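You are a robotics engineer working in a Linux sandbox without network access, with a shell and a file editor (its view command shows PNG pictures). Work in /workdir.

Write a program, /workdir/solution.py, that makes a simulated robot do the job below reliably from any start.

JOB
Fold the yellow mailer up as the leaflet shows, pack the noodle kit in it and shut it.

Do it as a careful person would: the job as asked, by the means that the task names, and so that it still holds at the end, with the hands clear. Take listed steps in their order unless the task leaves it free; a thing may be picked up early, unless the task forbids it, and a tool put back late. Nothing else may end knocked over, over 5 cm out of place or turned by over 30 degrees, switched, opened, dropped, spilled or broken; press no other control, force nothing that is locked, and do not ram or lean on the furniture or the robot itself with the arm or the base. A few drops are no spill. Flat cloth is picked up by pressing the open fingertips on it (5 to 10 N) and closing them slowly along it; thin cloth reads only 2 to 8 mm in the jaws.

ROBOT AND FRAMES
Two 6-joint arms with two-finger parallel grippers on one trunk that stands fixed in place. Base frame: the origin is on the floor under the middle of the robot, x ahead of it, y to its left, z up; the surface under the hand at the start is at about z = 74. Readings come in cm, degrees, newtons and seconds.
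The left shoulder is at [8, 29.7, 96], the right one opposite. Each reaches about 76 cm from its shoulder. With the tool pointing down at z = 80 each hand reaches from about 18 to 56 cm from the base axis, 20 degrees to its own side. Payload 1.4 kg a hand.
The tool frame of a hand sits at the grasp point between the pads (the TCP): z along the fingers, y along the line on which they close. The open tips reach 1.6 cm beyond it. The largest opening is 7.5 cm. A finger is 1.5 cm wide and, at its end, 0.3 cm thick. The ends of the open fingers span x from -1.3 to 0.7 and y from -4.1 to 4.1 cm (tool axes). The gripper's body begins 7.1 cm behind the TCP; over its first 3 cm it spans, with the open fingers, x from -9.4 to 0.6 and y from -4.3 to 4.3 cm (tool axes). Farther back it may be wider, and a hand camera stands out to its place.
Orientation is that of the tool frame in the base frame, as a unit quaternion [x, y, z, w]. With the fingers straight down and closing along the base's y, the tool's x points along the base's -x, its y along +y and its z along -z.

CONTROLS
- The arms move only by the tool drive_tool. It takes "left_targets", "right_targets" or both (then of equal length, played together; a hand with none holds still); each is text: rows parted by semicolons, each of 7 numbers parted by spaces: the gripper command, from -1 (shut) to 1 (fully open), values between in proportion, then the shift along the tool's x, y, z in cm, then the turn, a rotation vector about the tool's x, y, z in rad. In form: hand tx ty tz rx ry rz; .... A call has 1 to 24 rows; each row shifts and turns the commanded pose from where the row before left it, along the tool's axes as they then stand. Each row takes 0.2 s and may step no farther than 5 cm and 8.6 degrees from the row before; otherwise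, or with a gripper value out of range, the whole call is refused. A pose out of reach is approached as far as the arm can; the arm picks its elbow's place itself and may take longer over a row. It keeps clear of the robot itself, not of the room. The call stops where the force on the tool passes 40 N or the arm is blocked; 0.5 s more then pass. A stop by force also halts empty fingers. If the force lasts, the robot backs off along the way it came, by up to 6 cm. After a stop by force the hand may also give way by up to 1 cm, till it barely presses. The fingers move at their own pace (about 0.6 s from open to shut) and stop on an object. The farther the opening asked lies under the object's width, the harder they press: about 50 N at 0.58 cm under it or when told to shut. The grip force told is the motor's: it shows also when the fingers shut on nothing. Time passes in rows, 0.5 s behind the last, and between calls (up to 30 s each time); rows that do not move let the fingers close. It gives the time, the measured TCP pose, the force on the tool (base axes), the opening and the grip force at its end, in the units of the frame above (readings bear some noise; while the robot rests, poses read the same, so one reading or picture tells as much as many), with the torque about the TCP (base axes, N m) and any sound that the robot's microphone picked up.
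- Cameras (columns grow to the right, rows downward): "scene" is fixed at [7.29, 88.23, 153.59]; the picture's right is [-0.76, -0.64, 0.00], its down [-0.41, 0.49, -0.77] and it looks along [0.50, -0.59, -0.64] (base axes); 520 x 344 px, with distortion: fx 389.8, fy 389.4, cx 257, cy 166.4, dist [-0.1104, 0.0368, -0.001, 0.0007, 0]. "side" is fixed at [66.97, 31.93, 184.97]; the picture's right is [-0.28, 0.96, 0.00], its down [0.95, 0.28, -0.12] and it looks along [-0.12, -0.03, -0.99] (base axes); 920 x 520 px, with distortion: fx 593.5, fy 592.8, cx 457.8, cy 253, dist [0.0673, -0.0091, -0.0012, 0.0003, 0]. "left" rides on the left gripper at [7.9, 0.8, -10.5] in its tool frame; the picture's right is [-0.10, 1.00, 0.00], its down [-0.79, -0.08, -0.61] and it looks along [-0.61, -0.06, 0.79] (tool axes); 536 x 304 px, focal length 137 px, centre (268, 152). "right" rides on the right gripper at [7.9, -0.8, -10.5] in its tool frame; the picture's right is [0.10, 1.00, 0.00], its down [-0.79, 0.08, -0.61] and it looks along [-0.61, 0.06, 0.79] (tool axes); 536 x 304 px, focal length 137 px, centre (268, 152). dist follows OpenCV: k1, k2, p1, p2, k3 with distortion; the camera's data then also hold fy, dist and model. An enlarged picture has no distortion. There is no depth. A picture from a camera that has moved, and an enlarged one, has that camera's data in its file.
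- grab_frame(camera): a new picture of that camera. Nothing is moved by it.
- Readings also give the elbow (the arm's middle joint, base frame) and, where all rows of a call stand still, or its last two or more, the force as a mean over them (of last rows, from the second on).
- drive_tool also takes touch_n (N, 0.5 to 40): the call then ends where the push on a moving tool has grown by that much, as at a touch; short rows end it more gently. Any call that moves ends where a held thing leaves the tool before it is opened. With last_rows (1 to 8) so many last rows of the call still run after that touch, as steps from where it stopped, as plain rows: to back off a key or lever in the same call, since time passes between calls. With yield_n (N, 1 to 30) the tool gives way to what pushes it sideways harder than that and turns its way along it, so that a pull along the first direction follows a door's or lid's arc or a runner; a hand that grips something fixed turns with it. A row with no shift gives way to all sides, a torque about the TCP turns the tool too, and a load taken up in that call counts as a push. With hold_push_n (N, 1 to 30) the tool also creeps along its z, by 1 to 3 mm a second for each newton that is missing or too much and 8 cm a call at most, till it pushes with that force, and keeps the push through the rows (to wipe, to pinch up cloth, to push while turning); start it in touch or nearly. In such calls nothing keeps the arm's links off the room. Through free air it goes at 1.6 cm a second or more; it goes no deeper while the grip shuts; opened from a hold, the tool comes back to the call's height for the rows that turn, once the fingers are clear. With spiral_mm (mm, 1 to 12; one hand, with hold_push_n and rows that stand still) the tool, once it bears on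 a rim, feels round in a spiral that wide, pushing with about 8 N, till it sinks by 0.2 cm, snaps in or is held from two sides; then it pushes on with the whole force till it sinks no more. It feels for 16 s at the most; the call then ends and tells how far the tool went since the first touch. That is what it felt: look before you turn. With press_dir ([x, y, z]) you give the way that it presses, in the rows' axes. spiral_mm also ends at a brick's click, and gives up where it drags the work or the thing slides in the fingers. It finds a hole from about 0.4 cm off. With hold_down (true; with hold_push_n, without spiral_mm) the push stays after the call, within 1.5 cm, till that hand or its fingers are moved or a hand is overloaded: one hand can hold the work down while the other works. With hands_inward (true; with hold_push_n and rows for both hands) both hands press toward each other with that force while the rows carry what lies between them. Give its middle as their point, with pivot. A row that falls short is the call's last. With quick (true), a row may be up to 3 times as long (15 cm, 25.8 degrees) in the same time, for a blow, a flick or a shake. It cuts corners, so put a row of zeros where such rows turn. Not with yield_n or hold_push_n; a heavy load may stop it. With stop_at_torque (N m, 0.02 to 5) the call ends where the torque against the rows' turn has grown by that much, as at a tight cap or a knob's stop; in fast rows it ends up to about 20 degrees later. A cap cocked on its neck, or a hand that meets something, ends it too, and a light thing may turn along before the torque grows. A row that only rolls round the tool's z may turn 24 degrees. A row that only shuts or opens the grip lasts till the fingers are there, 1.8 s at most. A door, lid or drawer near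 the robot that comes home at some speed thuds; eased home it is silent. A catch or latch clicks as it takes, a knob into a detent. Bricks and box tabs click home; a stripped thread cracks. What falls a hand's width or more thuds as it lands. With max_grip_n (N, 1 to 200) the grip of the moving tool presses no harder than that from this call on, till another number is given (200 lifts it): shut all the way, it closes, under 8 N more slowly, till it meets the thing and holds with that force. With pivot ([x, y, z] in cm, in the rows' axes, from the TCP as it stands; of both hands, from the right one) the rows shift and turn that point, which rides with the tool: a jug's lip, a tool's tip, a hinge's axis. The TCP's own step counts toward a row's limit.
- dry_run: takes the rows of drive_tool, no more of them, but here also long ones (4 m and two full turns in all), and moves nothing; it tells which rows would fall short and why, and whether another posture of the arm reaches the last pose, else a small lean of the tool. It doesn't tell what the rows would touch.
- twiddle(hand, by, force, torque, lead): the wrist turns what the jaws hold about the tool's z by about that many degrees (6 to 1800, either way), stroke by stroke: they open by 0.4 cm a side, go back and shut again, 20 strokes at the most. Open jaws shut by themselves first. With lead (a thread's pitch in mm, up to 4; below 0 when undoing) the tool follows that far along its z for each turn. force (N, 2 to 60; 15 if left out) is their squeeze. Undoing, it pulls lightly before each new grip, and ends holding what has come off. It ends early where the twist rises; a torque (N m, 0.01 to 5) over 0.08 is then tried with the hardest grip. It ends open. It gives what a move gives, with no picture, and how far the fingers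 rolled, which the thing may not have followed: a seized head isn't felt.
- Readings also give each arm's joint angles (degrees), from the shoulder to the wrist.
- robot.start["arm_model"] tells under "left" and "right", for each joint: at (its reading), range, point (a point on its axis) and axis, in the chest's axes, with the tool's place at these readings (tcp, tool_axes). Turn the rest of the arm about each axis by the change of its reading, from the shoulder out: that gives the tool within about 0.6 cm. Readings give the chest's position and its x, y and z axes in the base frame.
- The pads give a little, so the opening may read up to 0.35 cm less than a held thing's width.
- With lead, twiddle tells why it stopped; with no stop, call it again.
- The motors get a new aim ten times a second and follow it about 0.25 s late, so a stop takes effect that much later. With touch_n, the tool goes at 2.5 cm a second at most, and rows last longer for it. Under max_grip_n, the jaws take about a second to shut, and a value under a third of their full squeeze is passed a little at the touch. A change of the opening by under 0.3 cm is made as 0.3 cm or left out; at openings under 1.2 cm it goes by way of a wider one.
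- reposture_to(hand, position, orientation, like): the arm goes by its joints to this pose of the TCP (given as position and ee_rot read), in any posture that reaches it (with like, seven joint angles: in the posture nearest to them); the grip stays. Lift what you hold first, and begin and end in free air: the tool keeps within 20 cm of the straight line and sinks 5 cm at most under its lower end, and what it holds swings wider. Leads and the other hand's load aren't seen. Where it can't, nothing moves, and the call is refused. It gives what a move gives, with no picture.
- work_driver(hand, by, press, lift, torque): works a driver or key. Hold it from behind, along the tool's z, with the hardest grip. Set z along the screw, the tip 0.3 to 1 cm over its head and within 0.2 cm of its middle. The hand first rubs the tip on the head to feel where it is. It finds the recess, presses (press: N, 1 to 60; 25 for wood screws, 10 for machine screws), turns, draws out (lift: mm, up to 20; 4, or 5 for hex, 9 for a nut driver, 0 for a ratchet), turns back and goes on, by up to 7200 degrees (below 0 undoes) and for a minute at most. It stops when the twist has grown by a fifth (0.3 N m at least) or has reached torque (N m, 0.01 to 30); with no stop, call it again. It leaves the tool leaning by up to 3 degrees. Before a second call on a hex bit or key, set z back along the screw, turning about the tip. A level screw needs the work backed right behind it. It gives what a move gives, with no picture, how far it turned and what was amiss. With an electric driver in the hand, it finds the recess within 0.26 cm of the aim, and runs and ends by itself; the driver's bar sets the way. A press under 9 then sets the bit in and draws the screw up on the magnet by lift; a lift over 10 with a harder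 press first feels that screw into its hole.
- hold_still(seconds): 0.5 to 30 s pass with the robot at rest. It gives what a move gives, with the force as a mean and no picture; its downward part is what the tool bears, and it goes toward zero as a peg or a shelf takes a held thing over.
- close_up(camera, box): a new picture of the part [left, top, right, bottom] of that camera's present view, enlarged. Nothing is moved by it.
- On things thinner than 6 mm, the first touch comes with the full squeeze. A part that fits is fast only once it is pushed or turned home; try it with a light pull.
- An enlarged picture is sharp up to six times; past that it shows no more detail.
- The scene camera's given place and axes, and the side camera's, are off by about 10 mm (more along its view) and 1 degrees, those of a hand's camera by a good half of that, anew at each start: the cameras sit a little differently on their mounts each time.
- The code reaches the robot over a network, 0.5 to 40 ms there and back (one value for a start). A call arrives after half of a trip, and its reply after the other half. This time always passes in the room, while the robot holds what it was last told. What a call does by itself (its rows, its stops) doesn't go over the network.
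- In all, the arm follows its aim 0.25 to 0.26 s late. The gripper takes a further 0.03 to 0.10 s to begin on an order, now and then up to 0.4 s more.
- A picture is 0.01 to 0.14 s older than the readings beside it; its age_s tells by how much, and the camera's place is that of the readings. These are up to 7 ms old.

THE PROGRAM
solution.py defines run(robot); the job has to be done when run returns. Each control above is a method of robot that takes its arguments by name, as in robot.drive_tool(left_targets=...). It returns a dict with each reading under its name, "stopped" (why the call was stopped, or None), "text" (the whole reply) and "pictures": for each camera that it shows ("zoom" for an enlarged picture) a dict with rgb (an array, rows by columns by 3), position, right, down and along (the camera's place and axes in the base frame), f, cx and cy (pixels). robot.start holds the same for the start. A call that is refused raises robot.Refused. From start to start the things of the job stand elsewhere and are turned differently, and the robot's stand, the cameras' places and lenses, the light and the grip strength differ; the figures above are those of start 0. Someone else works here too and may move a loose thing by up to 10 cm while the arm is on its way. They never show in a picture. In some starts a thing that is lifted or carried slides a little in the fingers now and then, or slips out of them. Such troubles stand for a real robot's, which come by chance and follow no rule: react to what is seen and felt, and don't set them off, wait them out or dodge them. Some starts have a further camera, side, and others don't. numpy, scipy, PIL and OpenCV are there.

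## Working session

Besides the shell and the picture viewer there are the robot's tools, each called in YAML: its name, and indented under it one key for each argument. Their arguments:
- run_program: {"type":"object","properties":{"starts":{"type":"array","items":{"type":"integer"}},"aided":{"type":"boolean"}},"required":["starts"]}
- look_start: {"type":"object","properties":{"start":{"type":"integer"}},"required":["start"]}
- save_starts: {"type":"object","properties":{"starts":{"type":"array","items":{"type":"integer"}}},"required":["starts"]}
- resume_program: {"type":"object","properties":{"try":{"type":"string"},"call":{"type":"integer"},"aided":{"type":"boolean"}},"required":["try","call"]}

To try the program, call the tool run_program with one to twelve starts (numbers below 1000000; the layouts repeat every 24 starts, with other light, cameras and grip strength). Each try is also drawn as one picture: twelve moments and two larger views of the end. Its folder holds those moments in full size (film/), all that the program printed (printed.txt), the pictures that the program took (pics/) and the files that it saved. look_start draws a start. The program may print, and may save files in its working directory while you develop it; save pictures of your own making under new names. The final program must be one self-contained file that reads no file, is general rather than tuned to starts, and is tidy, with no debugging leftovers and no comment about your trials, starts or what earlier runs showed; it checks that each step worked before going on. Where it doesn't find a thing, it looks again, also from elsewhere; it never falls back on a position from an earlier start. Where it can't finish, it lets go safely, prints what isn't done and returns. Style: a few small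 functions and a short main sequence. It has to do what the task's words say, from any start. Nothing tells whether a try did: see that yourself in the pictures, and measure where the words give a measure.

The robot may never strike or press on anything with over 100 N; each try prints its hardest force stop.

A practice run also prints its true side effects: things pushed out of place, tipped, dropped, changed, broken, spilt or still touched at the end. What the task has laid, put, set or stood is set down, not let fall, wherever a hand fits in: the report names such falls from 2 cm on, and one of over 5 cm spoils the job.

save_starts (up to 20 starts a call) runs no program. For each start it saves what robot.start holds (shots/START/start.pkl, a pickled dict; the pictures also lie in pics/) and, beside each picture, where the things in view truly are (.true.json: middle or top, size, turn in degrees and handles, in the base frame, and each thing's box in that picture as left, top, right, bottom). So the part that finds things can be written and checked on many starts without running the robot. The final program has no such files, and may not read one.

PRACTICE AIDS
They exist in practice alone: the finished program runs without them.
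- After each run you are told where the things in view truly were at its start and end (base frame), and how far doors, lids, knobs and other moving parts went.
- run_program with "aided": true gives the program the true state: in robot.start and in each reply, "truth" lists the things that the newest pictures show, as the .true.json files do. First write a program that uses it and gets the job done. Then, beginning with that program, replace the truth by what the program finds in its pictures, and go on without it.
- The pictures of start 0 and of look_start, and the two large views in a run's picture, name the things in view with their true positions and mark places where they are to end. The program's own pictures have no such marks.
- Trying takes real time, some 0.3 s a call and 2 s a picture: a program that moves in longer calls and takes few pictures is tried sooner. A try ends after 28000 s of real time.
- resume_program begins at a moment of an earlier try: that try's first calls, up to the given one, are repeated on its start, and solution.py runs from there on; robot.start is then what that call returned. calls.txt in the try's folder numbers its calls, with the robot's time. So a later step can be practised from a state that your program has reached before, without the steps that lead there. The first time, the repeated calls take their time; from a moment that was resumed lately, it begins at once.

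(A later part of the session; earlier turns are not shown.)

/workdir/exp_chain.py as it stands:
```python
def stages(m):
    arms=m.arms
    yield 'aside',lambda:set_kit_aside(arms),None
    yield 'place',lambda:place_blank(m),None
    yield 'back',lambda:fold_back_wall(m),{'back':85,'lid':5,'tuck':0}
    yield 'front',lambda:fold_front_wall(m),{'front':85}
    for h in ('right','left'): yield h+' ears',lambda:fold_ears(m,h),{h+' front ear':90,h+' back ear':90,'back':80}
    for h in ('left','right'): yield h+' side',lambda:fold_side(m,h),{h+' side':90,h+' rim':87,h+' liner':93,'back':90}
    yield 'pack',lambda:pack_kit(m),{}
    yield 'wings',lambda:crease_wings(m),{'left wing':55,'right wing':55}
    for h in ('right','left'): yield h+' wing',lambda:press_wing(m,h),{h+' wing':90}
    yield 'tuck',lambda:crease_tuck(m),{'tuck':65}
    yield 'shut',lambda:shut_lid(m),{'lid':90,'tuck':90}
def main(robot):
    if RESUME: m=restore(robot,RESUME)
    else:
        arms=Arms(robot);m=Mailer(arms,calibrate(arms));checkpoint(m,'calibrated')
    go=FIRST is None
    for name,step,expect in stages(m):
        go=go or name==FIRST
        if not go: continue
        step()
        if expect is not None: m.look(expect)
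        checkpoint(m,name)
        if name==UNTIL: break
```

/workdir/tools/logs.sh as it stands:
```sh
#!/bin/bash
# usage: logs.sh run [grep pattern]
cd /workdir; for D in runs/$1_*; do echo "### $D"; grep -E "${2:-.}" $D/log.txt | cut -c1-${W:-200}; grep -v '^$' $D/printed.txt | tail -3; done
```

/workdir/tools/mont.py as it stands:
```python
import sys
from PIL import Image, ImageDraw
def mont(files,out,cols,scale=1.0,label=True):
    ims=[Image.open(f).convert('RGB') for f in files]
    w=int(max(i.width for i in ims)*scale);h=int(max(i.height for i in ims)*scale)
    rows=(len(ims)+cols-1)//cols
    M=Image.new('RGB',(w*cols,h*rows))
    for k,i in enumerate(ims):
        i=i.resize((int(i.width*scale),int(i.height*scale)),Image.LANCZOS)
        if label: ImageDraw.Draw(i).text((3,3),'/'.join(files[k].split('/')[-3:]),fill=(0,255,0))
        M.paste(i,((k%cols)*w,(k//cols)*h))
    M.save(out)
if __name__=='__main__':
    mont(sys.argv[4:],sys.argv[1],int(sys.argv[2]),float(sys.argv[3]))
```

View /workdir/v/a.png

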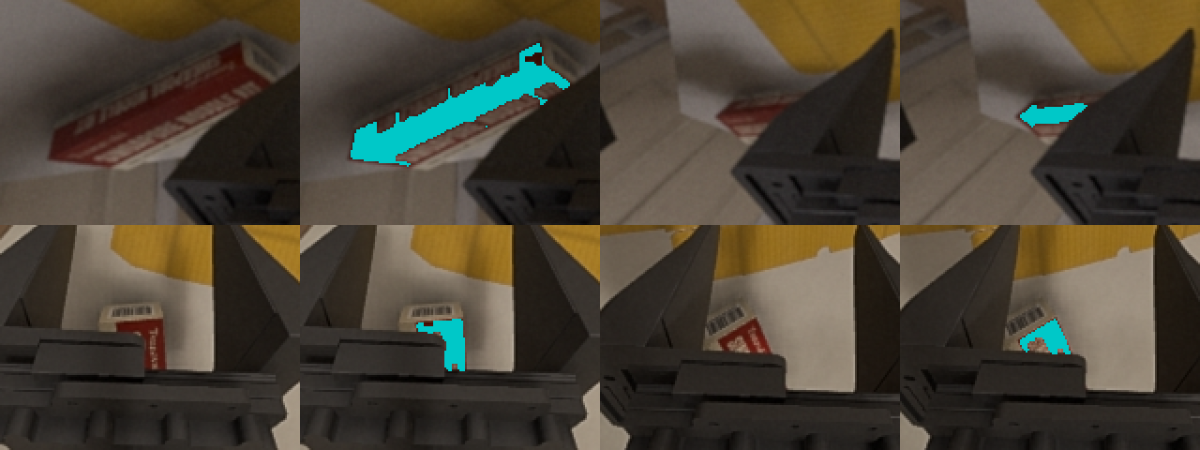

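resume_program:
  try: "094_start1"
  call: 153
  aided: true

```text
start 1: the program ran to its end; ended at 697 s after 215 calls; force stops 1, the hardest at 147 N; side effects: kit is still touched; picture: runs/095_start1/film.png
truly, at the start (base frame, cm): yellow mailer middle [51.2, 14.7, 74.1], turned 30.0 degrees; noodle kit middle [54.0, -11.8, 75.9], turned -44.0 degrees; yellow mailer inside top [51.0, 15.1, 74.2], turned 30.0 degrees; yellow mailer left lid wing middle [31.0, 25.6, 74.1], turned to 0.0 degrees (shut 90.0, open 0.0); yellow mailer left back ear middle [35.0, 16.4, 74.1], turned to 0.0 degrees (shut 90.0, open 0.0); yellow mailer lid middle [41.6, 31.4, 74.1], turned to 0.0 degrees (shut 90.0, open 0.0); yellow mailer back wall middle [46.4, 23.1, 74.1], turned to -0.0 degrees (shut 90.0, open 0.0); yellow mailer tuck flap middle [37.0, 39.5, 74.1], turned to 0.0 degrees (shut 90.0, open 0.0); yellow mailer left outer wall middle [39.4, 7.9, 74.1], turned to -0.0 degrees (shut 90.0, open 0.0); yellow mailer left wall top middle [36.5, 6.2, 74.1], turned to 0.0 degrees (shut 90.0, open 0.0); yellow mailer left inner wall middle [33.7, 4.6, 74.1], turned to -0.0 degrees (shut 90.0, open 0.0); yellow mailer right lid wing middle [52.0, 37.7, 74.1], turned to 0.0 degrees (shut 90.0, open 0.0); yellow mailer right back ear middle [58.0, 29.7, 74.1], turned to 0.0 degrees (shut 90.0, open 0.0); yellow mailer left front ear middle [44.5, -0.2, 74.1], turned to -0.0 degrees (shut 90.0, open 0.0); yellow mailer front wall middle [56.1, 6.4, 74.1], turned to 0.0 degrees (shut 90.0, open 0.0); yellow mailer right outer wall middle [63.1, 21.6, 74.1], turned to 0.0 degrees (shut 90.0, open 0.0)
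truly, at the end (base frame, cm): yellow mailer middle [40.9, 2.6, 74.1], turned 11.0 degrees; noodle kit middle [62.5, -24.8, 75.9], turned 4.0 degrees; yellow mailer inside top [40.8, 3.0, 74.2], turned 11.0 degrees; yellow mailer back wall middle [39.1, 12.2, 74.1], turned to 0.0 degrees (shut 90.0, open 0.0); yellow mailer front wall middle [42.7, -6.9, 74.1], turned to 0.6 degrees (shut 90.0, open 0.0); yellow mailer right front ear middle [55.7, -4.3, 74.1], turned to 0.2 degrees (shut 90.0, open 0.0); yellow mailer left outer wall middle [27.4, 0.1, 74.1], turned to -0.5 degrees (shut 90.0, open 0.0); yellow mailer right outer wall middle [54.3, 5.2, 74.1], turned to 0.0 degrees (shut 90.0, open 0.0); yellow mailer left back ear middle [26.0, 9.5, 74.1], turned to 0.0 degrees (shut 90.0, open 0.0); yellow mailer right back ear middle [52.2, 14.5, 74.1], turned to 0.2 degrees (shut 90.0, open 0.0); yellow mailer left wall top middle [24.1, -0.5, 74.0], turned to -0.1 degrees (shut 90.0, open 0.0); yellow mailer left front ear middle [29.6, -9.2, 74.1], turned to 0.0 degrees (shut 90.0, open 0.0); yellow mailer right wall top middle [57.6, 5.8, 74.1], turned to 0.0 degrees (shut 90.0, open 0.0); yellow mailer lid middle [37.3, 21.6, 74.1], turned to -0.0 degrees (shut 90.0, open 0.0); yellow mailer left inner wall middle [20.9, -1.1, 74.0], turned to -0.1 degrees (shut 90.0, open 0.0); yellow mailer right inner wall middle [60.8, 6.4, 74.1], turned to 0.0 degrees (shut 90.0, open 0.0)
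truly, parts that move: yellow mailer left lid wing turns from 90 (shut) to 0 (open) degrees: 0 at the start, 0 to 0.1 on the way, 0 at the end; yellow mailer left back ear turns from 90 (shut) to 0 (open) degrees: 0 at the start, 0 to 0.1 on the way, 0 at the end; yellow mailer lid turns from 90 (shut) to 0 (open) degrees: 0 at the start, -0.2 to 6.7 on the way, -0 at the end; yellow mailer back wall turns from 90 (shut) to 0 (open) degrees: -0 at the start, -0 to 1.1 on the way, 0 at the end; yellow mailer tuck flap turns from 90 (shut) to 0 (open) degrees: 0 at the start, -0.2 to 6.4 on the way, 1.1 at the end; yellow mailer left outer wall turns from 90 (shut) to 0 (open) degrees: -0 at the start, -0.5 to -0 on the way, -0.5 at the end; yellow mailer left wall top turns from 90 (shut) to 0 (open) degrees: 0 at the start, -0.1 to 0 on the way, -0.1 at the end; yellow mailer left inner wall turns from 90 (shut) to 0 (open) degrees: -0 at the start, -0.1 to -0 on the way, -0.1 at the end
```

```bash
cd /workdir && W=150 tools/logs.sh 095; python3 tools/mont.py v/b.png 2 .8 runs/095*/pics/*zoom.png
```

```text
### runs/095_start1
#3 LOOK 0.91 (41.6 0.9 6) err(-0.1 0.0 -0.6)
touch right 0.20
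RES left 0.10 | r(-0.2 -3.4 -0.1) lag(-0.3 -1.9 -2.3) F(1 -0 12)
RES 0 0 lean -4,2,8: ### pad 5,12: o# | r(-0.3 -3.2 -0.1) lag(-0.2 -1.7 -2.3) F(1 -4 14)
RES 12 5 lean -4,2,8: o## pad 5,12: o# | r(-0.2 -3.3 -0.1) lag(-0.2 -1.6 -2.3) F(0 -4 15)
RES 25 10 lean -4,2,8: ### pad 5,12:  | r(-0.2 -3.2 -0.1) lag(-0.1 -1.6 -2.3) F(0 -5 16)
RES -12 -5 lean -4,2,8: ### pad 5,12: ## | r(-0.2 -3.2 -0.1) lag(-0.1 -1.6 -2.3) F(1 -4 14)
RES -25 -10 lean -4,2,8: ### pad 5,12:  | r(-0.3 -3.2 -0.1) lag(-0.1 -1.5 -2.3) F(-0 -5 16)
RES 45 7 lean -4,2,8: ### pad 5,12:  | r(-0.3 -3.1 -0.1) lag(-0.1 -1.5 -2.3) F(-0 -6 16)
RES -45 -7 lean -4,2,8: ### pad 5,12:  | r(-0.2 -3.1 -0.1) lag(-0.0 -1.4 -2.2) F(-1 -5 16)
#126 RES end: M(41.4 0.4 8 0) 
#132 LOOK 0.92 (41.2 0.5 8) err(-0.2 -0.1 0.1)
touch left 0.90
RES right -0.19 | l(0.2 3.4 0.7) lag(-1.8 1.1 -2.1) F(1 -1 10)
RES 0 0 lean -4,2,8: ##o pad 5,12: .o | l(0.3 1.5 0.7) lag(-1.7 1.2 -2.1) F(-1 1 11)
RES 12 5 lean -4,2,8: #oo pad 5,12: oo | l(0.4 1.3 0.7) lag(-1.6 1.2 -2.1) F(-1 -1 12)
RES 25 10 lean -4,2,8: ooo pad 5,12:  | l(0.4 1.2 0.7) lag(-1.6 1.1 -2.1) F(0 1 11)
RES -12 -5 lean -4,2,8: ... pad 5,12: .. | l(0.4 1.2 0.7) lag(-1.7 1.2 -2.1) F(-0 0 11)
  !slack #213 right 0/2 -8 [ 23.  85.  14.  92.   1. -10.] [ 48. -13.  76.]
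  !slack #214 right 0/2 -8 [ 23.  88.  14.  89.   1. -10.] [ 48. -13.  73.]
  !#215 stopped in row 8 (right hand): the force on the tool passed its limit at 147 N (the readings are from after the stop); the commanded pose is n
TROUBLE a hand met something: stopped in row 8 (right hand): the force on the tool passed its limit at 147 N (the readings are from after the stop); tTraceback (most recent call last):
  File "/workdir/tools/mont.py", line 14, in <module>
    mont(sys.argv[4:],sys.argv[1],int(sys.argv[2]),float(sys.argv[3]))
    ~~~~^^^^^^^^^^^^^^^^^^^^^^^^^^^^^^^^^^^^^^^^^^^^^^^^^^^^^^^^^^^^^^
  File "/workdir/tools/mont.py", line 4, in mont
    ims=[Image.open(f).convert('RGB') for f in files]
         ~~~~~~~~~~^^^
    fp = builtins.open(filename, "rb")
FileNotFoundError: [Errno 2] No such file or directory: 'runs/095*/pics/*zoom.png'
```

```bash
cd /workdir && ls && wc -l src/*.py exp_chain.py && cat mk.sh && cat src/motion.py src/frame.py
```

```text
__pycache__
exp.py
exp_chain.py
log.txt
mk.sh
pics
runs
shots
solution.py
src
start0
t.py
tools
v
   84 src/dev.py
   20 src/frame.py
  144 src/looks.py
  281 src/motion.py
  437 src/steps.py
  394 src/steps_089.py
  206 src/vision.py
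   25 exp_chain.py
 1591 total
#!/bin/bash
# usage: mk.sh [UNTIL] [FIRST cpfile]
cd /workdir; cat src/motion.py src/frame.py src/vision.py src/looks.py src/steps.py src/dev.py exp.py > solution.py
echo "UNTIL='$1'" >> solution.py
if [ -n "$2" ]; then echo "FIRST='$2';RESUME='$(base64 -w0 $3)'" >> solution.py; else echo "FIRST=RESUME=None" >> solution.py; fi
python3 -m py_compile solution.py
import re
from contextlib import contextmanager, suppress
from itertools import product

import cv2
import numpy as np
from scipy.optimize import least_squares, minimize
from scipy.spatial.transform import Rotation

HANDS = ('left', 'right')
UP = np.array([0., 0., 1.])
TABLE_Z = 74.


class Trouble(Exception):
    """A step that could not be done."""


def vec(*values):
    return np.array(values, float)


def unit(v):
    return v / np.linalg.norm(v)


def sin(degrees):
    return np.sin(np.radians(degrees))


def cos(degrees):
    return np.cos(np.radians(degrees))


def wrap(degrees):
    return (degrees + 180) % 360 - 180


def rotation(radians):
    return cv2.Rodrigues(np.asarray(radians, float))[0]


def turn(axis, degrees):
    return rotation(np.radians(degrees) * unit(np.asarray(axis, float)))


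def turn_between(first, second):
    """The rotation vector from one orientation to another, in the axes of the first."""
    return Rotation.from_matrix(first.T @ second).as_rotvec()


def other(hand):
    return HANDS[hand == 'left']


def tool_axes(camera_side, lean=(0, 0, 0)):
    """A tool that points down, then leans so that the wrist goes the way of lean, by its length in degrees."""
    x = unit(vec(camera_side[0], camera_side[1], 0))
    return rotation(np.radians(np.cross(UP, lean))) @ np.stack([x, np.cross(-UP, x), -UP], 1)


# ---- The arm: a pose is (place of the fingertips' end, orientation) ----

SHOULDER = {'left': vec(6, 30, 96), 'right': vec(6, -30, 96)}
UPPER_ARM, FOREARM, ELBOW_BEND, WRIST = 26.4, 25.23, np.radians(13.75), 7.39
WRIST_TO_TIP, TCP_TO_TIP = vec(4.38, 0, 18.25), vec(0, 0, 1.6)
WIDEST = 7.5
JOINT_LOW = np.radians([-140, -88, 22, -88, -88, -118])
JOINT_HIGH = np.radians([140, 118, 175, 88, 88, 118])
JOINT_STIFFNESS = vec(28000, 28000, 28000, 2200, 1800, 1000)


def forward(hand, q):
    """The pose at these joint angles, and how the fingertips move with each joint."""
    swing = rotation(q[0] * UP)
    shoulder = SHOULDER[hand] + 2 * swing[:, 0]
    elbow = shoulder + UPPER_ARM * swing @ vec(np.sin(q[1]), 0, np.cos(q[1]))
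    fore = q[1] + q[2] - ELBOW_BEND
    pitch_joint = elbow + FOREARM * swing @ vec(np.sin(fore), 0, np.cos(fore))
    pitched = swing @ rotation([0, q[1:4].sum(), 0])
    wrist = pitch_joint + WRIST * pitched[:, 2]
    axes = pitched @ rotation([q[4], 0, 0]) @ rotation([0, 0, q[5]])
    tip = wrist + axes @ WRIST_TO_TIP
    points = np.array([SHOULDER[hand], shoulder, elbow, pitch_joint, wrist, wrist])
    hinges = np.array([UP] + 3 * [swing[:, 1]] + [pitched[:, 0], axes[:, 2]])
    return (tip, axes), np.cross(hinges, tip - points)


def joints(hand, pose):
    """The joint angles of a pose; beyond the arm's length the elbow comes out below its range."""
    wrist = pose[0] - pose[1] @ WRIST_TO_TIP - SHOULDER[hand]
    swing = np.arctan2(wrist[1], wrist[0])
    axes = rotation(-swing * UP) @ pose[1]
    pitch = np.arctan2(axes[0, 2], axes[2, 2]) % (2 * np.pi)
    out = np.hypot(*wrist[:2]) - 2 - WRIST * np.sin(pitch)
    up = wrist[2] - WRIST * np.cos(pitch)
    bend = np.arccos(np.clip((out ** 2 + up ** 2 - UPPER_ARM ** 2 - FOREARM ** 2) / (2 * UPPER_ARM * FOREARM), -1, 1))
    lift = np.arctan2(out, up) - np.arctan2(FOREARM * np.sin(bend), UPPER_ARM + FOREARM * np.cos(bend))
    elbow = bend + ELBOW_BEND
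    return vec(swing, lift, elbow, pitch - lift - elbow,
               np.arcsin(np.clip(-axes[1, 2], -1, 1)), np.arctan2(axes[1, 0], axes[1, 1]))


REST_RATES = {hand: forward(hand, joints(hand, (SHOULDER[hand] + (24, 0, -6), tool_axes((-1, 0)))))[1] for hand in HANDS}


def slack(hand, pose):
    """Degrees by which the pose keeps off the nearest joint limit."""
    q = joints(hand, pose)
    return np.degrees(min((q - JOINT_LOW).min(), (JOINT_HIGH - q).min()))


def nearest_reach(hand, pose):
    """The pose itself or, where a joint would pass its limit, one that turns the tool as little as keeps the fingertips there."""
    if slack(hand, pose) > 0:
        return pose

    def misses(q):
        tip, axes = forward(hand, q)[0]
        return np.r_[tip - pose[0], 2 * turn_between(axes, pose[1])]

    start = np.clip(joints(hand, pose), JOINT_LOW + .01, JOINT_HIGH - .01)
    return forward(hand, least_squares(misses, start, bounds=(JOINT_LOW, JOINT_HIGH)).x)[0]


def corrected(hand, pose, errors):
    """Where a pose that the motors tell truly lies. The errors are six of the joints and a shift of the fingertips."""
    tip, axes = forward(hand, joints(hand, pose) + errors[:6])[0]
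    return tip + errors[6:9] - errors[:6] @ REST_RATES[hand], axes


def for_motors(hand, pose, errors):
    """The pose to ask of the motors."""
    tip = pose[0] - errors[6:9] + errors[:6] @ REST_RATES[hand]
    q = joints(hand, (tip, pose[1]))
    reached, axes = forward(hand, q - errors[:6])[0]
    return nearest_reach(hand, (reached + tip - forward(hand, q)[0][0], axes))


def loaded(hand, pose, force):
    """The aim with which the soft arm stands at a pose while it exerts a force there."""
    q = joints(hand, pose)
    return forward(hand, q + forward(hand, q)[1] @ force / JOINT_STIFFNESS)[0]


def lifted(pose, height):
    return pose[0] + height * UP, pose[1]


def backed(pose, depth):
    return pose[0] - depth * pose[1][:, 2], pose[1]


def swung(pose, point, axis, degrees):
    spin = turn(axis, degrees)
    return point + spin @ (pose[0] - point), spin @ pose[1]


def blend(first, second, share):
    return (first[0] + share * (second[0] - first[0]),
            first[1] @ rotation(share * turn_between(first[1], second[1])))


def row_text(first, second):
    grip = np.clip(2 * second[2] / WIDEST - 1, -1, 1)
    shift = first[1].T @ (second[0] - second[1] @ TCP_TO_TIP - first[0]) + TCP_TO_TIP
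    return ' '.join('%.5f' % v for v in (grip, *shift, *turn_between(first[1], second[1])))


def in_rows(starts, paths, step):
    """Cuts the hands' paths into rows of (fingertips, orientation, opening), leg by leg together."""
    rows = {hand: [starts[hand]] for hand in paths}
    for leg in range(max(map(len, paths.values()))):
        ends = {hand: (rows[hand][-1], (*path[min(leg, len(path) - 1)], rows[hand][-1][2])) for hand, path in paths.items()}
        count = int(np.ceil(max(max(np.linalg.norm(b[0] - a[0]) / step, 1, abs(b[2] - a[2]) / step,
                                    np.linalg.norm(turn_between(a[1], b[1])) / .11) for a, b in ends.values())))
        for hand, (a, b) in ends.items():
            rows[hand] += [(*nearest_reach(hand, blend(a, b, share)), a[2] + share * (b[2] - a[2]))
                           for share in np.arange(1, count + 1) / count]
    return rows


class Arms:
    """Both arms, driven to true poses once their errors are known."""

    def __init__(self, robot):
        self.robot, self.reply, self.clicks = robot, robot.start, 0
        self.errors = {name: np.zeros(15) for name in (*HANDS, 'scene')}
        self.command = {hand: self.reading(hand) for hand in HANDS}
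        self.gap = {hand: WIDEST if self.width(hand) > 4 else 0. for hand in HANDS}

    def call(self, control, **arguments):
        try:
            reply = getattr(self.robot, control)(**arguments)
        except self.robot.Refused as refusal:
            raise Trouble(f'the robot refused: {refusal}') from refusal
        self.clicks += sum(line.count('click') for line in reply['text'].splitlines() if 'heard' in line)
        if 'left_position' in reply:
            self.reply = reply
        return reply

    def reading(self, hand):
        axes = Rotation.from_quat(self.reply[hand + '_ee_rot']).as_matrix()
        return self.reply[hand + '_position'] + axes @ TCP_TO_TIP, axes

    def pose(self, hand):
        return corrected(hand, self.reading(hand), self.errors[hand])

    def aim(self, hand):
        return corrected(hand, self.command[hand], self.errors[hand])

    def lag(self, hand):
        """How far the fingertips are kept from their aim."""
        return self.aim(hand)[0] - self.pose(hand)[0]

    def force(self, hand):
        return vec(*self.reply[hand + '_ft_force'])

    def width(self, hand):
        return self.reply[hand + '_gripper_width']

    def wait(self, seconds):
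        self.call('hold_still', seconds=seconds)

    def move(self, hand, poses, step=3., **options):
        self.move_both({hand: poses}, step, **options)

    def move_both(self, paths, step=3., **options):
        """Drives each hand through its poses; a third entry of a pose is the jaws' opening."""
        self.drive({hand: [(*for_motors(hand, pose, self.errors[hand]), *pose[2:]) for pose in path]
                    for hand, path in paths.items()}, step, options)

    def drive(self, paths, step, options):
        rows = in_rows({hand: (*self.command[hand], self.gap[hand]) for hand in paths}, paths, step)
        total = min(map(len, rows.values())) - 1
        for first in range(0, total, 24):
            last = min(total, first + 24)
            targets = {hand + '_targets': ';'.join(row_text(*rows[hand][k:k + 2]) for k in range(first, last)) for hand in paths}
            reply = self.call('drive_tool', **targets, **options)
            self.command.update({hand: rows[hand][last][:2] for hand in paths})
            self.gap.update({hand: rows[hand][last][2] for hand in paths})
            if reply['stopped']:
                wanted, self.command = self.command, {hand: self.reading(hand) for hand in HANDS}
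                if 'left the tool' not in reply['stopped']:
                    raise Trouble('a hand met something: ' + reply['stopped'])
                row = first + int(re.search(r'row (\d+)', reply['stopped']).group(1))
                return self.drive({hand: rows[hand][row:] if hand in paths else [wanted[hand]] for hand in HANDS}, step, options)
            if 'out of reach' in reply['text']:
                for hand in paths:
                    self.command_afresh(hand)

    def command_afresh(self, hand):
        """Makes the command known again after a call that ended elsewhere than it was told."""
        self.command[hand] = self.reading(hand)
        with suppress(Trouble):
            self.call('reposture_to', hand=hand, position=list(self.reply[hand + '_position']),
                      orientation=list(self.reply[hand + '_ee_rot']))

    def route(self, hand, pose, height):
        """Poses that lead up to a height, across by the joints, and down to a pose."""
        ends = [nearest_reach(hand, (vec(*tip[:2], max(tip[2], TABLE_Z + height)), axes)) for tip, axes in (self.aim(hand), pose[:2])]
        first, last = (joints(hand, end) for end in ends)
        across = [forward(hand, first + share * (last - first))[0] for share in np.linspace(0, 1, 7)]
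        return [(vec(*tip[:2], max(tip[2], TABLE_Z + height)), axes) for tip, axes in across] + [pose]

    def travel(self, poses, height=10.):
        self.move_both({hand: self.route(hand, pose, height) for hand, pose in poses.items()}, step=4.)

    def feel_down(self, poses):
        """Lowers hands from about a centimetre above a surface until they touch it. Gives the poses of touch."""
        self.move_both({hand: [pose] for hand, pose in poses.items()}, step=1.5)
        free = {hand: self.force(hand) for hand in poses}
        touch = {}
        for depth in np.arange(.3, 3.1, .3):
            self.move_both({hand: [lifted(pose, -depth)] for hand, pose in poses.items() if hand not in touch})
            for hand in set(poses) - set(touch):
                if (self.force(hand) - free[hand])[2] > 3.5:
                    touch[hand] = (vec(*poses[hand][0][:2], self.pose(hand)[0][2]), poses[hand][1])
            if len(touch) == len(poses):
                return touch
        raise Trouble('there was nothing to touch under the hand')


class Frame:
    """Where a thing lies on the table. The mailer's x runs along its base and its y toward the lid."""

    def __init__(self, x, y, yaw):
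        self.place, self.yaw, self.axes = vec(x, y, TABLE_Z), yaw, turn(UP, yaw)
        self.x, self.y = self.axes[:, 0], self.axes[:, 1]

    def at(self, x, y, z=0.):
        return self.place + self.axes @ vec(x, y, z)

    def local(self, point):
        return (point - self.place) @ self.axes

    def carry(self, faces):
        return [face @ self.axes.T + self.place for face in faces]

    def toward(self, goal, share):
        return Frame(*(self.place + share * (goal.place - self.place))[:2], self.yaw + share * wrap(goal.yaw - self.yaw))
```

```bash
cd /workdir && cat src/vision.py src/looks.py
```

```text
# ---- What the things look like ----

def both_sides(outline):
    return outline + [(-x, y) for x, y in outline[::-1]]


def both_ends(outline):
    return outline + [(x, -y) for x, y in outline[::-1]]


def blank_panels():
    """Each panel of the flat blank as (the panel that it hangs on, a point of its crease, its way out, its outline)."""
    panels = {
        'base': (None, (0, 0), (0, 1), both_sides([(10.59, -6.6), (10.59, 6.6)])),
        'front': ('base', (0, -6.6), (0, -1), both_sides([(.4, -11.85), (.9, -12.3), (1.05, -12.82), (10.34, -12.82), (10.34, -6.6)])),
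        'back': ('base', (0, 6.6), (0, 1), both_sides([(10.34, 6.6), (10.34, 12.82)])),
        'lid': ('back', (0, 12.82), (0, 1), both_sides([(9.76, 12.82), (9.76, 25.77)])),
        'tuck': ('lid', (0, 25.77), (0, 1), both_sides([(9.3, 25.77), (9.3, 29.3), (8.7, 30.7), (7.3, 31.32)]))}
    ear = [(10.34, 6.84), (16.1, 6.84), (16.45, 7.17), (16.45, 11.1), (14.04, 12.39), (10.34, 12.68)]
    wing = [(9.76, 13), (10.4, 13.1), (11.4, 13.6), (12.88, 15), (14.04, 16.65), (15.06, 18.47), (15.06, 23.32), (9.76, 25.25)]
    for hand, side in SIDE.items():
        for name, parent, outline in [
                ('front ear', 'front', [(x, -y) for x, y in ear]), ('back ear', 'back', ear), ('wing', 'lid', wing),
                ('side', 'base', both_ends([(10.59, 6.7), (16.77, 6.7)])),
                ('rim', hand + ' side', both_ends([(16.77, 6.42), (17.26, 6.42)])),
                ('liner', hand + ' rim', both_ends([(17.26, 6.42), (23.2, 6.1)]))]:
            outline = [(side * x, y) for x, y in outline]
            panels[f'{hand} {name}'] = parent, outline[0], (side, 0), outline
    return panels


def rim_points(corners):
    """Points about a centimetre apart round a polygon; its corners are among them."""
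    return np.concatenate([np.linspace(a, b, int(np.linalg.norm(b - a)) + 1, endpoint=False)
                           for a, b in zip(corners, np.roll(corners, -1, 0))])


SIDE = {'left': -1, 'right': 1}
PANELS = blank_panels()
RIMS = {name: rim_points(np.array([(x, y, 0.) for x, y in panel[3]])) for name, panel in PANELS.items()}


def mailer_faces(folds):
    """The mailer's panels in its own frame, with the creases folded by the given degrees."""
    placed = {None: (np.eye(3), .1 * UP)}
    for name, (parent, (x, y), (dx, dy), _) in PANELS.items():
        axes, shift = placed[parent]
        folded = axes @ turn((dy, -dx, 0), folds.get(name, 0))
        placed[name] = folded, shift + (axes - folded) @ vec(x, y, 0)
    return [RIMS[name] @ placed[name][0].T + placed[name][1] for name in PANELS]


KIT_LENGTH, KIT_WIDTH, KIT_HEIGHT, KIT_STRIPE = 17., 5.6, 3.8, .25


def kit_faces():
    """The red of the kit's top and long sides, each running anticlockwise as seen from outside."""
    x, y, z = KIT_LENGTH / 2, KIT_WIDTH / 2, KIT_HEIGHT
    near, low = KIT_STRIPE * KIT_WIDTH - y, KIT_STRIPE * KIT_HEIGHT
    return [rim_points(np.array(corners)) for corners in (
        [(-x, near, z), (x, near, z), (x, y, z), (-x, y, z)],
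        [(-x, -y, low), (x, -y, low), (x, -y, z), (-x, -y, z)], [(x, y, low), (-x, y, low), (-x, y, z), (x, y, z)])]


class View:
    """A picture with its camera."""

    def __init__(self, name, picture, reading, errors):
        self.name, self.picture, self.reading = name, picture, reading
        self.correct(errors)
        self.rgb = cv2.GaussianBlur(picture['rgb'].astype(np.float32), (0, 0), .7)
        red, green, blue = np.moveaxis(self.rgb + 2, 2, 0)
        self.yellow = (green > 1.7 * blue) & (red < 1.8 * green) & (green > 25)
        printed = ((red > 1.7 * green) & (green < 1.7 * blue) & (red > 35)).astype(np.uint8)
        printed = cv2.morphologyEx(printed, cv2.MORPH_CLOSE, np.ones((3, 3)))
        self.red = np.zeros(printed.shape, np.uint8)
        for patch in cv2.findContours(printed, cv2.RETR_EXTERNAL, cv2.CHAIN_APPROX_SIMPLE)[0]:
            cv2.fillPoly(self.red, [patch], 1)
        self.red = self.red > 0
        self.plain = (blue > .3 * np.percentile(blue, 85)) | self.yellow | self.red
        self.proof = {colour: (1.6 * mask - .6 * self.plain).astype(np.float32) for colour, mask in (('yellow', self.yellow), ('red', self.red))}

    def correct(self, errors):
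        """Puts the camera where it truly is; the last six errors are those of its mount."""
        place, axes = vec(*self.picture['position']), np.stack([self.picture[key] for key in ('right', 'down', 'along')], 1)
        if self.name in HANDS:
            tip, tool = corrected(self.name, self.reading, errors)
            spin = tool @ self.reading[1].T
            place, axes = tip + spin @ (place - self.reading[0]), spin @ axes
        self.place, self.axes = place + axes @ errors[9:12], axes @ rotation(errors[12:])

    def pixels(self, points):
        picture = self.picture
        local = (points - self.place) @ self.axes
        x, y = np.moveaxis(np.clip(local[..., :2] / np.maximum(local[..., 2:], .5), -9, 9), -1, 0)
        k1, k2, p1, p2, _ = picture.get('dist', np.zeros(5))
        square = np.minimum(x * x + y * y, 2)
        scale = 1 + k1 * square + k2 * square ** 2
        x, y = x * scale + 2 * p1 * x * y + p2 * (square + 2 * x * x), y * scale + 2 * p2 * x * y + p1 * (square + 2 * y * y)
        return np.stack([picture['cx'] - .5 + picture['f'] * x, picture['cy'] - .5 + picture.get('fy', picture['f']) * y], -1)

    def sample(self, image, pixels):
        """An image's values at pixels given as a table; 0 outside the picture."""
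        return cv2.remap(image.astype(np.float32), pixels.astype(np.float32), None, cv2.INTER_LINEAR)

    def drawn(self, faces, colour):
        """The pixels that the faces cover; the kit's show from outside only."""
        mask = np.zeros(self.yellow.shape, np.uint8)
        for face in faces:
            corners = np.round(16 * self.pixels(face)).astype(np.int32)
            if colour == 'yellow' or cv2.contourArea(corners, oriented=True) < 0:
                cv2.fillPoly(mask, [corners], 1, shift=4)
        return mask

    def outline(self, faces, colour, reach):
        """Looks for the colour's edge across the faces' silhouette. Gives the numbers of the points that have one,
        their normals and where it lies, and how many points should have one."""
        rims = [self.pixels(face) for face in faces]
        points = np.concatenate(rims)
        along = np.concatenate([np.roll(rim, -1, 0) - np.roll(rim, 1, 0) for rim in rims])
        normals = along[:, ::-1] * (1, -1) / (np.linalg.norm(along, axis=1, keepdims=True) + 1e-9)
        across = lambda offsets: points[:, None] + normals[:, None] * offsets[:, None]
        covered = self.sample(self.drawn(faces, colour), across(vec(-3.5, -2, 2, 3.5))).reshape(-1, 2, 2).mean(2)
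        normals *= np.sign(covered[:, :1] - covered[:, 1:])
        silhouette = np.abs(covered[:, 0] - covered[:, 1]) > .9
        offsets = np.arange(-reach - 2, reach + 2.1, .5)
        tint = self.rgb @ {'yellow': vec(0, 1, -1), 'red': vec(1, -1.3, 0)}[colour]
        proof, tint = (self.sample(image, across(offsets)) for image in (self.proof[colour], tint))
        drop = np.clip(tint[:, 3:-5] - tint[:, 5:-3], 0, None) * (proof[:, :-8] > .4) * (proof[:, 8:] < -.3)
        offsets = offsets[4:-4]
        peak = offsets[np.argmax(drop / (1 + (offsets / reach) ** 2), 1)]
        weight = drop ** 2 * (np.abs(offsets - peak[:, None]) < 1.6)
        found = np.flatnonzero(silhouette & (weight.sum(1) > 0))
        shift = weight[found] @ offsets / weight[found].sum(1)
        in_sight = self.sample(self.plain, across(np.arange(-3., 4))).min(1) > .5
        return found, normals[found], points[found] + shift[:, None] * normals[found], (silhouette & in_sight).sum()


def fit(views, colour, arrange, guess, spread, reaches=(14, 9, 5, 3, 3)):
    """Finds the values with which the silhouettes of the faces that arrange gives lie on the colour's edges.
    Gives the values and the share of the silhouettes that agrees."""
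    guess = values = vec(*guess)
    for reach in reaches:
        faces = arrange(values)
        edges = [view.outline(faces, colour, reach) for view in views]

        def misses(trial):
            points = np.concatenate(arrange(trial))
            return np.concatenate([((view.pixels(points[found]) - spots) * normals).sum(1)
                                   for view, (found, normals, spots, _) in zip(views, edges)])

        def costs(trial):
            miss, scale = misses(trial), reach / 4
            return np.r_[np.sign(miss) * scale * np.sqrt(np.log1p((miss / scale) ** 2)), (trial - guess) / spread]

        values = least_squares(costs, values, x_scale=spread, max_nfev=6).x
    return values, (np.abs(misses(values)) < 1.8).sum() / max(30, sum(edge[3] for edge in edges))


def search(views, colour, faces, xs, ys, yaws):
    """The best of a grid of frames for the faces, by how much of them falls on their colour."""
    points = np.concatenate([face.mean(0) + share * (face[start::2 * len(faces) // 4 + 1] - face.mean(0)) for face in faces
                             for start, share in ((0, .9), (4, .5))])
    places = np.array([(x, y, TABLE_Z) for x in xs for y in ys])
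    scores = [sum(view.sample(view.proof[colour], view.pixels(places[:, None] + points @ turn(UP, yaw).T)).mean(1)
                  for view in views) for yaw in yaws]
    yaw, place = np.unravel_index(np.argmax(scores), np.shape(scores))
    return Frame(*places[place, :2], yaws[yaw])


def cover(views, colour, faces):
    """Grows with each pixel of their colour that the faces cover and falls with each of another."""
    return sum(cv2.sumElems(view.proof[colour] * view.drawn(faces, colour))[0] for view in views)


def climb(score, guess, steps):
    """The values near a guess that score best."""
    values = vec(*guess)
    for size in (1, .5, .2):
        simplex = np.vstack([values, values + size * np.diag(steps)])
        values = minimize(lambda v: -score(v), values, method='Nelder-Mead', options=dict(initial_simplex=simplex, xatol=.03, fatol=3)).x
    return values


ARM_SPREAD = np.r_[np.radians([1, 1, 1, 4, 2, 2]), .3, .3, .3, .8, .5, .9, np.radians([.5, .5, .5])]
SCENE_SPREAD = np.r_[1, 1, 2, np.radians([1, 1, 1])]


def fit_errors(views, frame):
    """Finds the errors of both arms and their cameras and of the scene camera from views of the flat blank.
    Gives them, the blank's frame and the share of its silhouettes that agrees."""
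    flat = mailer_faces({})

    def errors(values):
        return {'left': values[3:18], 'right': values[18:33], 'scene': np.r_[np.zeros(9), values[33:]]}

    def arrange(values):
        for view in views:
            view.correct(errors(values)[view.name])
        return Frame(*values[:3]).carry(flat)

    spread = np.r_[9, 9, 20, ARM_SPREAD, ARM_SPREAD, SCENE_SPREAD] / 6
    values, share = fit(views, 'yellow', arrange, np.r_[frame.place[:2], frame.yaw, np.zeros(36)], spread, (25, 18, 12, 8, 5, 4))
    return errors(values), Frame(*values[:3]), share


# ---- Looking ----

OVER_LID = 27.
SWINGS = 0, 30, -15


def toward_shoulder(hand, point):
    return unit((SHOULDER[hand] - point) * (1, 1, 0))


def leaning(hand, poses_at, least=0):
    """The poses at the least lean of the tool with which the hand reaches all of them, or comes nearest to it."""
    return poses_at(max(range(least, 61, 5), key=lambda lean: min(8, *(slack(hand, pose) for pose in poses_at(lean)))))


def take_view(arms, camera):
    picture = arms.call('grab_frame', camera=camera)['pictures'][camera]
    return View(camera, picture, arms.reading(camera) if camera in HANDS else None, arms.errors[camera])


def stand_by(arms, hands=HANDS, swing=0):
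    """Takes hands aside, to where their cameras look in on the work."""
    def pose(side):
        out = vec(-sin(swing), -side * cos(swing), 0)
        return vec(42, 0, TABLE_Z + 17) + 24 * out, tool_axes(out, 15 * out)

    poses = {hand: pose(SIDE[hand]) for hand in hands if np.linalg.norm(arms.aim(hand)[0] - pose(SIDE[hand])[0]) > .5}
    if poses:
        arms.travel(poses, OVER_LID)


def survey_poses(hand, target, count=12):
    """Poses from which a hand's camera sees a place, as unlike in their joints as can be."""
    dice, side, poses = np.random.default_rng(0), -SIDE[hand], []
    for x, y, z, roll, lean, way in dice.uniform((30, -10, 10, 0, 0, 0), (47, 24, 16, 360, 62, 360), (4000, 6)):
        tip, axes = vec(x, side * y, TABLE_Z + z), tool_axes((cos(roll), sin(roll)), lean * vec(cos(way), sin(way), 0))
        camera, gaze, wrist = tip + axes @ (7.9, 0, -12.1), axes @ (-.61, 0, .79), tip - axes @ WRIST_TO_TIP
        if (camera[2] > TABLE_Z + 14 and gaze[2] < -.35 and gaze @ unit(target - camera) > .6 and wrist[0] > 24
                and side * wrist[1] > -8 and slack(hand, (tip, axes)) > 8):
            poses.append((tip, axes))
    angles, chosen = np.array([joints(hand, pose) for pose in poses]), [0]
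    while len(chosen) < count:
        chosen.append(np.linalg.norm(angles[:, None] - angles[chosen], axis=2).min(1).argmax())
    return [poses[k] for k in sorted(chosen, key=lambda k: angles[k, 5])]


def search_mailer(views, folds):
    return search(views, 'yellow', mailer_faces(folds), np.arange(26, 67, 2.5), np.arange(-25, 51, 2.5), range(0, 360, 10))


def calibrate(arms):
    """Looks at the flat blank from many poses, which tells the errors of the arms and cameras. Gives the blank's frame."""
    for swing in SWINGS:
        stand_by(arms, swing=swing)
        views = [take_view(arms, camera) for camera in ('scene', *HANDS)]
        frame = search_mailer(views, {})
        for hand in HANDS:
            arms.travel({other(hand): (vec(25, 42 * SIDE[hand], TABLE_Z + 18), tool_axes((-1, 0)))}, 14)
            for pose in survey_poses(hand, frame.at(0, 6)):
                arms.travel({hand: pose}, 13)
                views.append(take_view(arms, hand))
        errors, frame, share = fit_errors(views, search_mailer(views, {}))
        note('calibrated', share, *[np.r_[np.degrees(errors[h][:6]), errors[h][6:12]].round(1) for h in HANDS])  #dev
        if share > .75:
            arms.errors = errors
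            return frame
    raise Trouble('the flat mailer was not found')


class Mailer:
    """Where the mailer lies and how far its creases are folded."""

    def __init__(self, arms, frame):
        self.arms, self.frame, self.folds = arms, frame, {}

    def look(self, expected=None, hands=HANDS):
        """Finds the mailer anew; expected tells of the creases that have been worked on since the last look."""
        for swing in SWINGS:
            stand_by(self.arms, hands, swing)
            views = [take_view(self.arms, camera) for camera in ('scene', *hands)]
            if (self.match(views, self.frame, expected or {})
                    or self.match(views, search_mailer(views, {**self.folds, **(expected or {})}), expected or {})):
                return self.frame
        raise Trouble('the mailer is not to be made out')

    def match(self, views, frame, expected):
        folds = {**self.folds, **expected}

        def score(place, changes):
            return cover(views, 'yellow', Frame(*place).carry(mailer_faces({**folds, **changes})))

        place = *frame.place[:2], frame.yaw
        for _ in range(2):
            for name, angle in expected.items():
                folds[name] = max(range(0, 125, 5), key=lambda trial: score(place, {name: trial}) - abs(trial - angle))
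            place = climb(lambda trial: score(trial, {}), place, (1.5, 1.5, 6))
        values, share = fit(views, 'yellow', lambda v: Frame(*v[:3]).carry(mailer_faces(dict(zip(folds, v[3:])))),
                            (*place, *folds.values()), (1, 1, 3) + (2,) * len(folds), (7, 4, 3))
        compare(self.arms, values, folds, share)  #dev
        if share > .7:
            self.frame, self.folds = Frame(*values[:3]), dict(zip(folds, values[3:]))
        return share > .7


def match_kit(views, xs, ys):
    """The kit's frame, if it is in the views."""
    faces = kit_faces()
    near = search(views, 'red', faces[:1], xs, ys, range(0, 180, 12))
    score = lambda values: cover(views, 'red', Frame(*values).carry(faces))
    starts = (*near.place[:2], near.yaw), (*near.at(0, KIT_STRIPE * KIT_WIDTH)[:2], near.yaw + 180)
    best = max((climb(score, start, (2, 2, 10)) for start in starts), key=score)
    area = sum((view.drawn(Frame(*best).carry(faces), 'red') & view.plain).sum() for view in views)
    compare_kit(best, score(best), area)  #dev
    return Frame(*best) if score(best) > 100 + .4 * area else None


def look_at_kit(arms, spot):
    """Looks at a place from two sides with the right hand."""
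    views = []
    for swing in (40, -40):
        side = turn(UP, swing) @ toward_shoulder('right', spot)
        poses_at = lambda lean: [backed((spot + 2 * UP, tool_axes(side, 12 * side + lean * toward_shoulder('right', spot))), 16)]
        arms.travel({'right': leaning('right', poses_at)[0]}, 12)
        views.append(take_view(arms, 'right'))
    return views


def find_kit(arms, spot=None):
    """Finds the kit from close by: at a place where it should be, or else anywhere on the table."""
    for elsewhere in (vec(48, -15, TABLE_Z), vec(62, -15, TABLE_Z), vec(38, -28, TABLE_Z), vec(50, 5, TABLE_Z)):
        if spot is None:
            views = [take_view(arms, 'scene'), take_view(arms, 'left')] + look_at_kit(arms, elsewhere)
            spot = search(views, 'red', kit_faces()[:1], np.arange(24, 82, 1.5), np.arange(-45, 40, 1.5), range(0, 180, 15)).place
        for _ in range(2):
            kit = match_kit(look_at_kit(arms, spot), *(middle + np.arange(-15, 16, 1.5) for middle in spot[:2]))
            if kit is None or np.linalg.norm(kit.place - spot) < 5:
                break
            spot = kit.place
        if kit is not None:
            return kit
        spot = None
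    raise Trouble('the noodle kit was not found')
```

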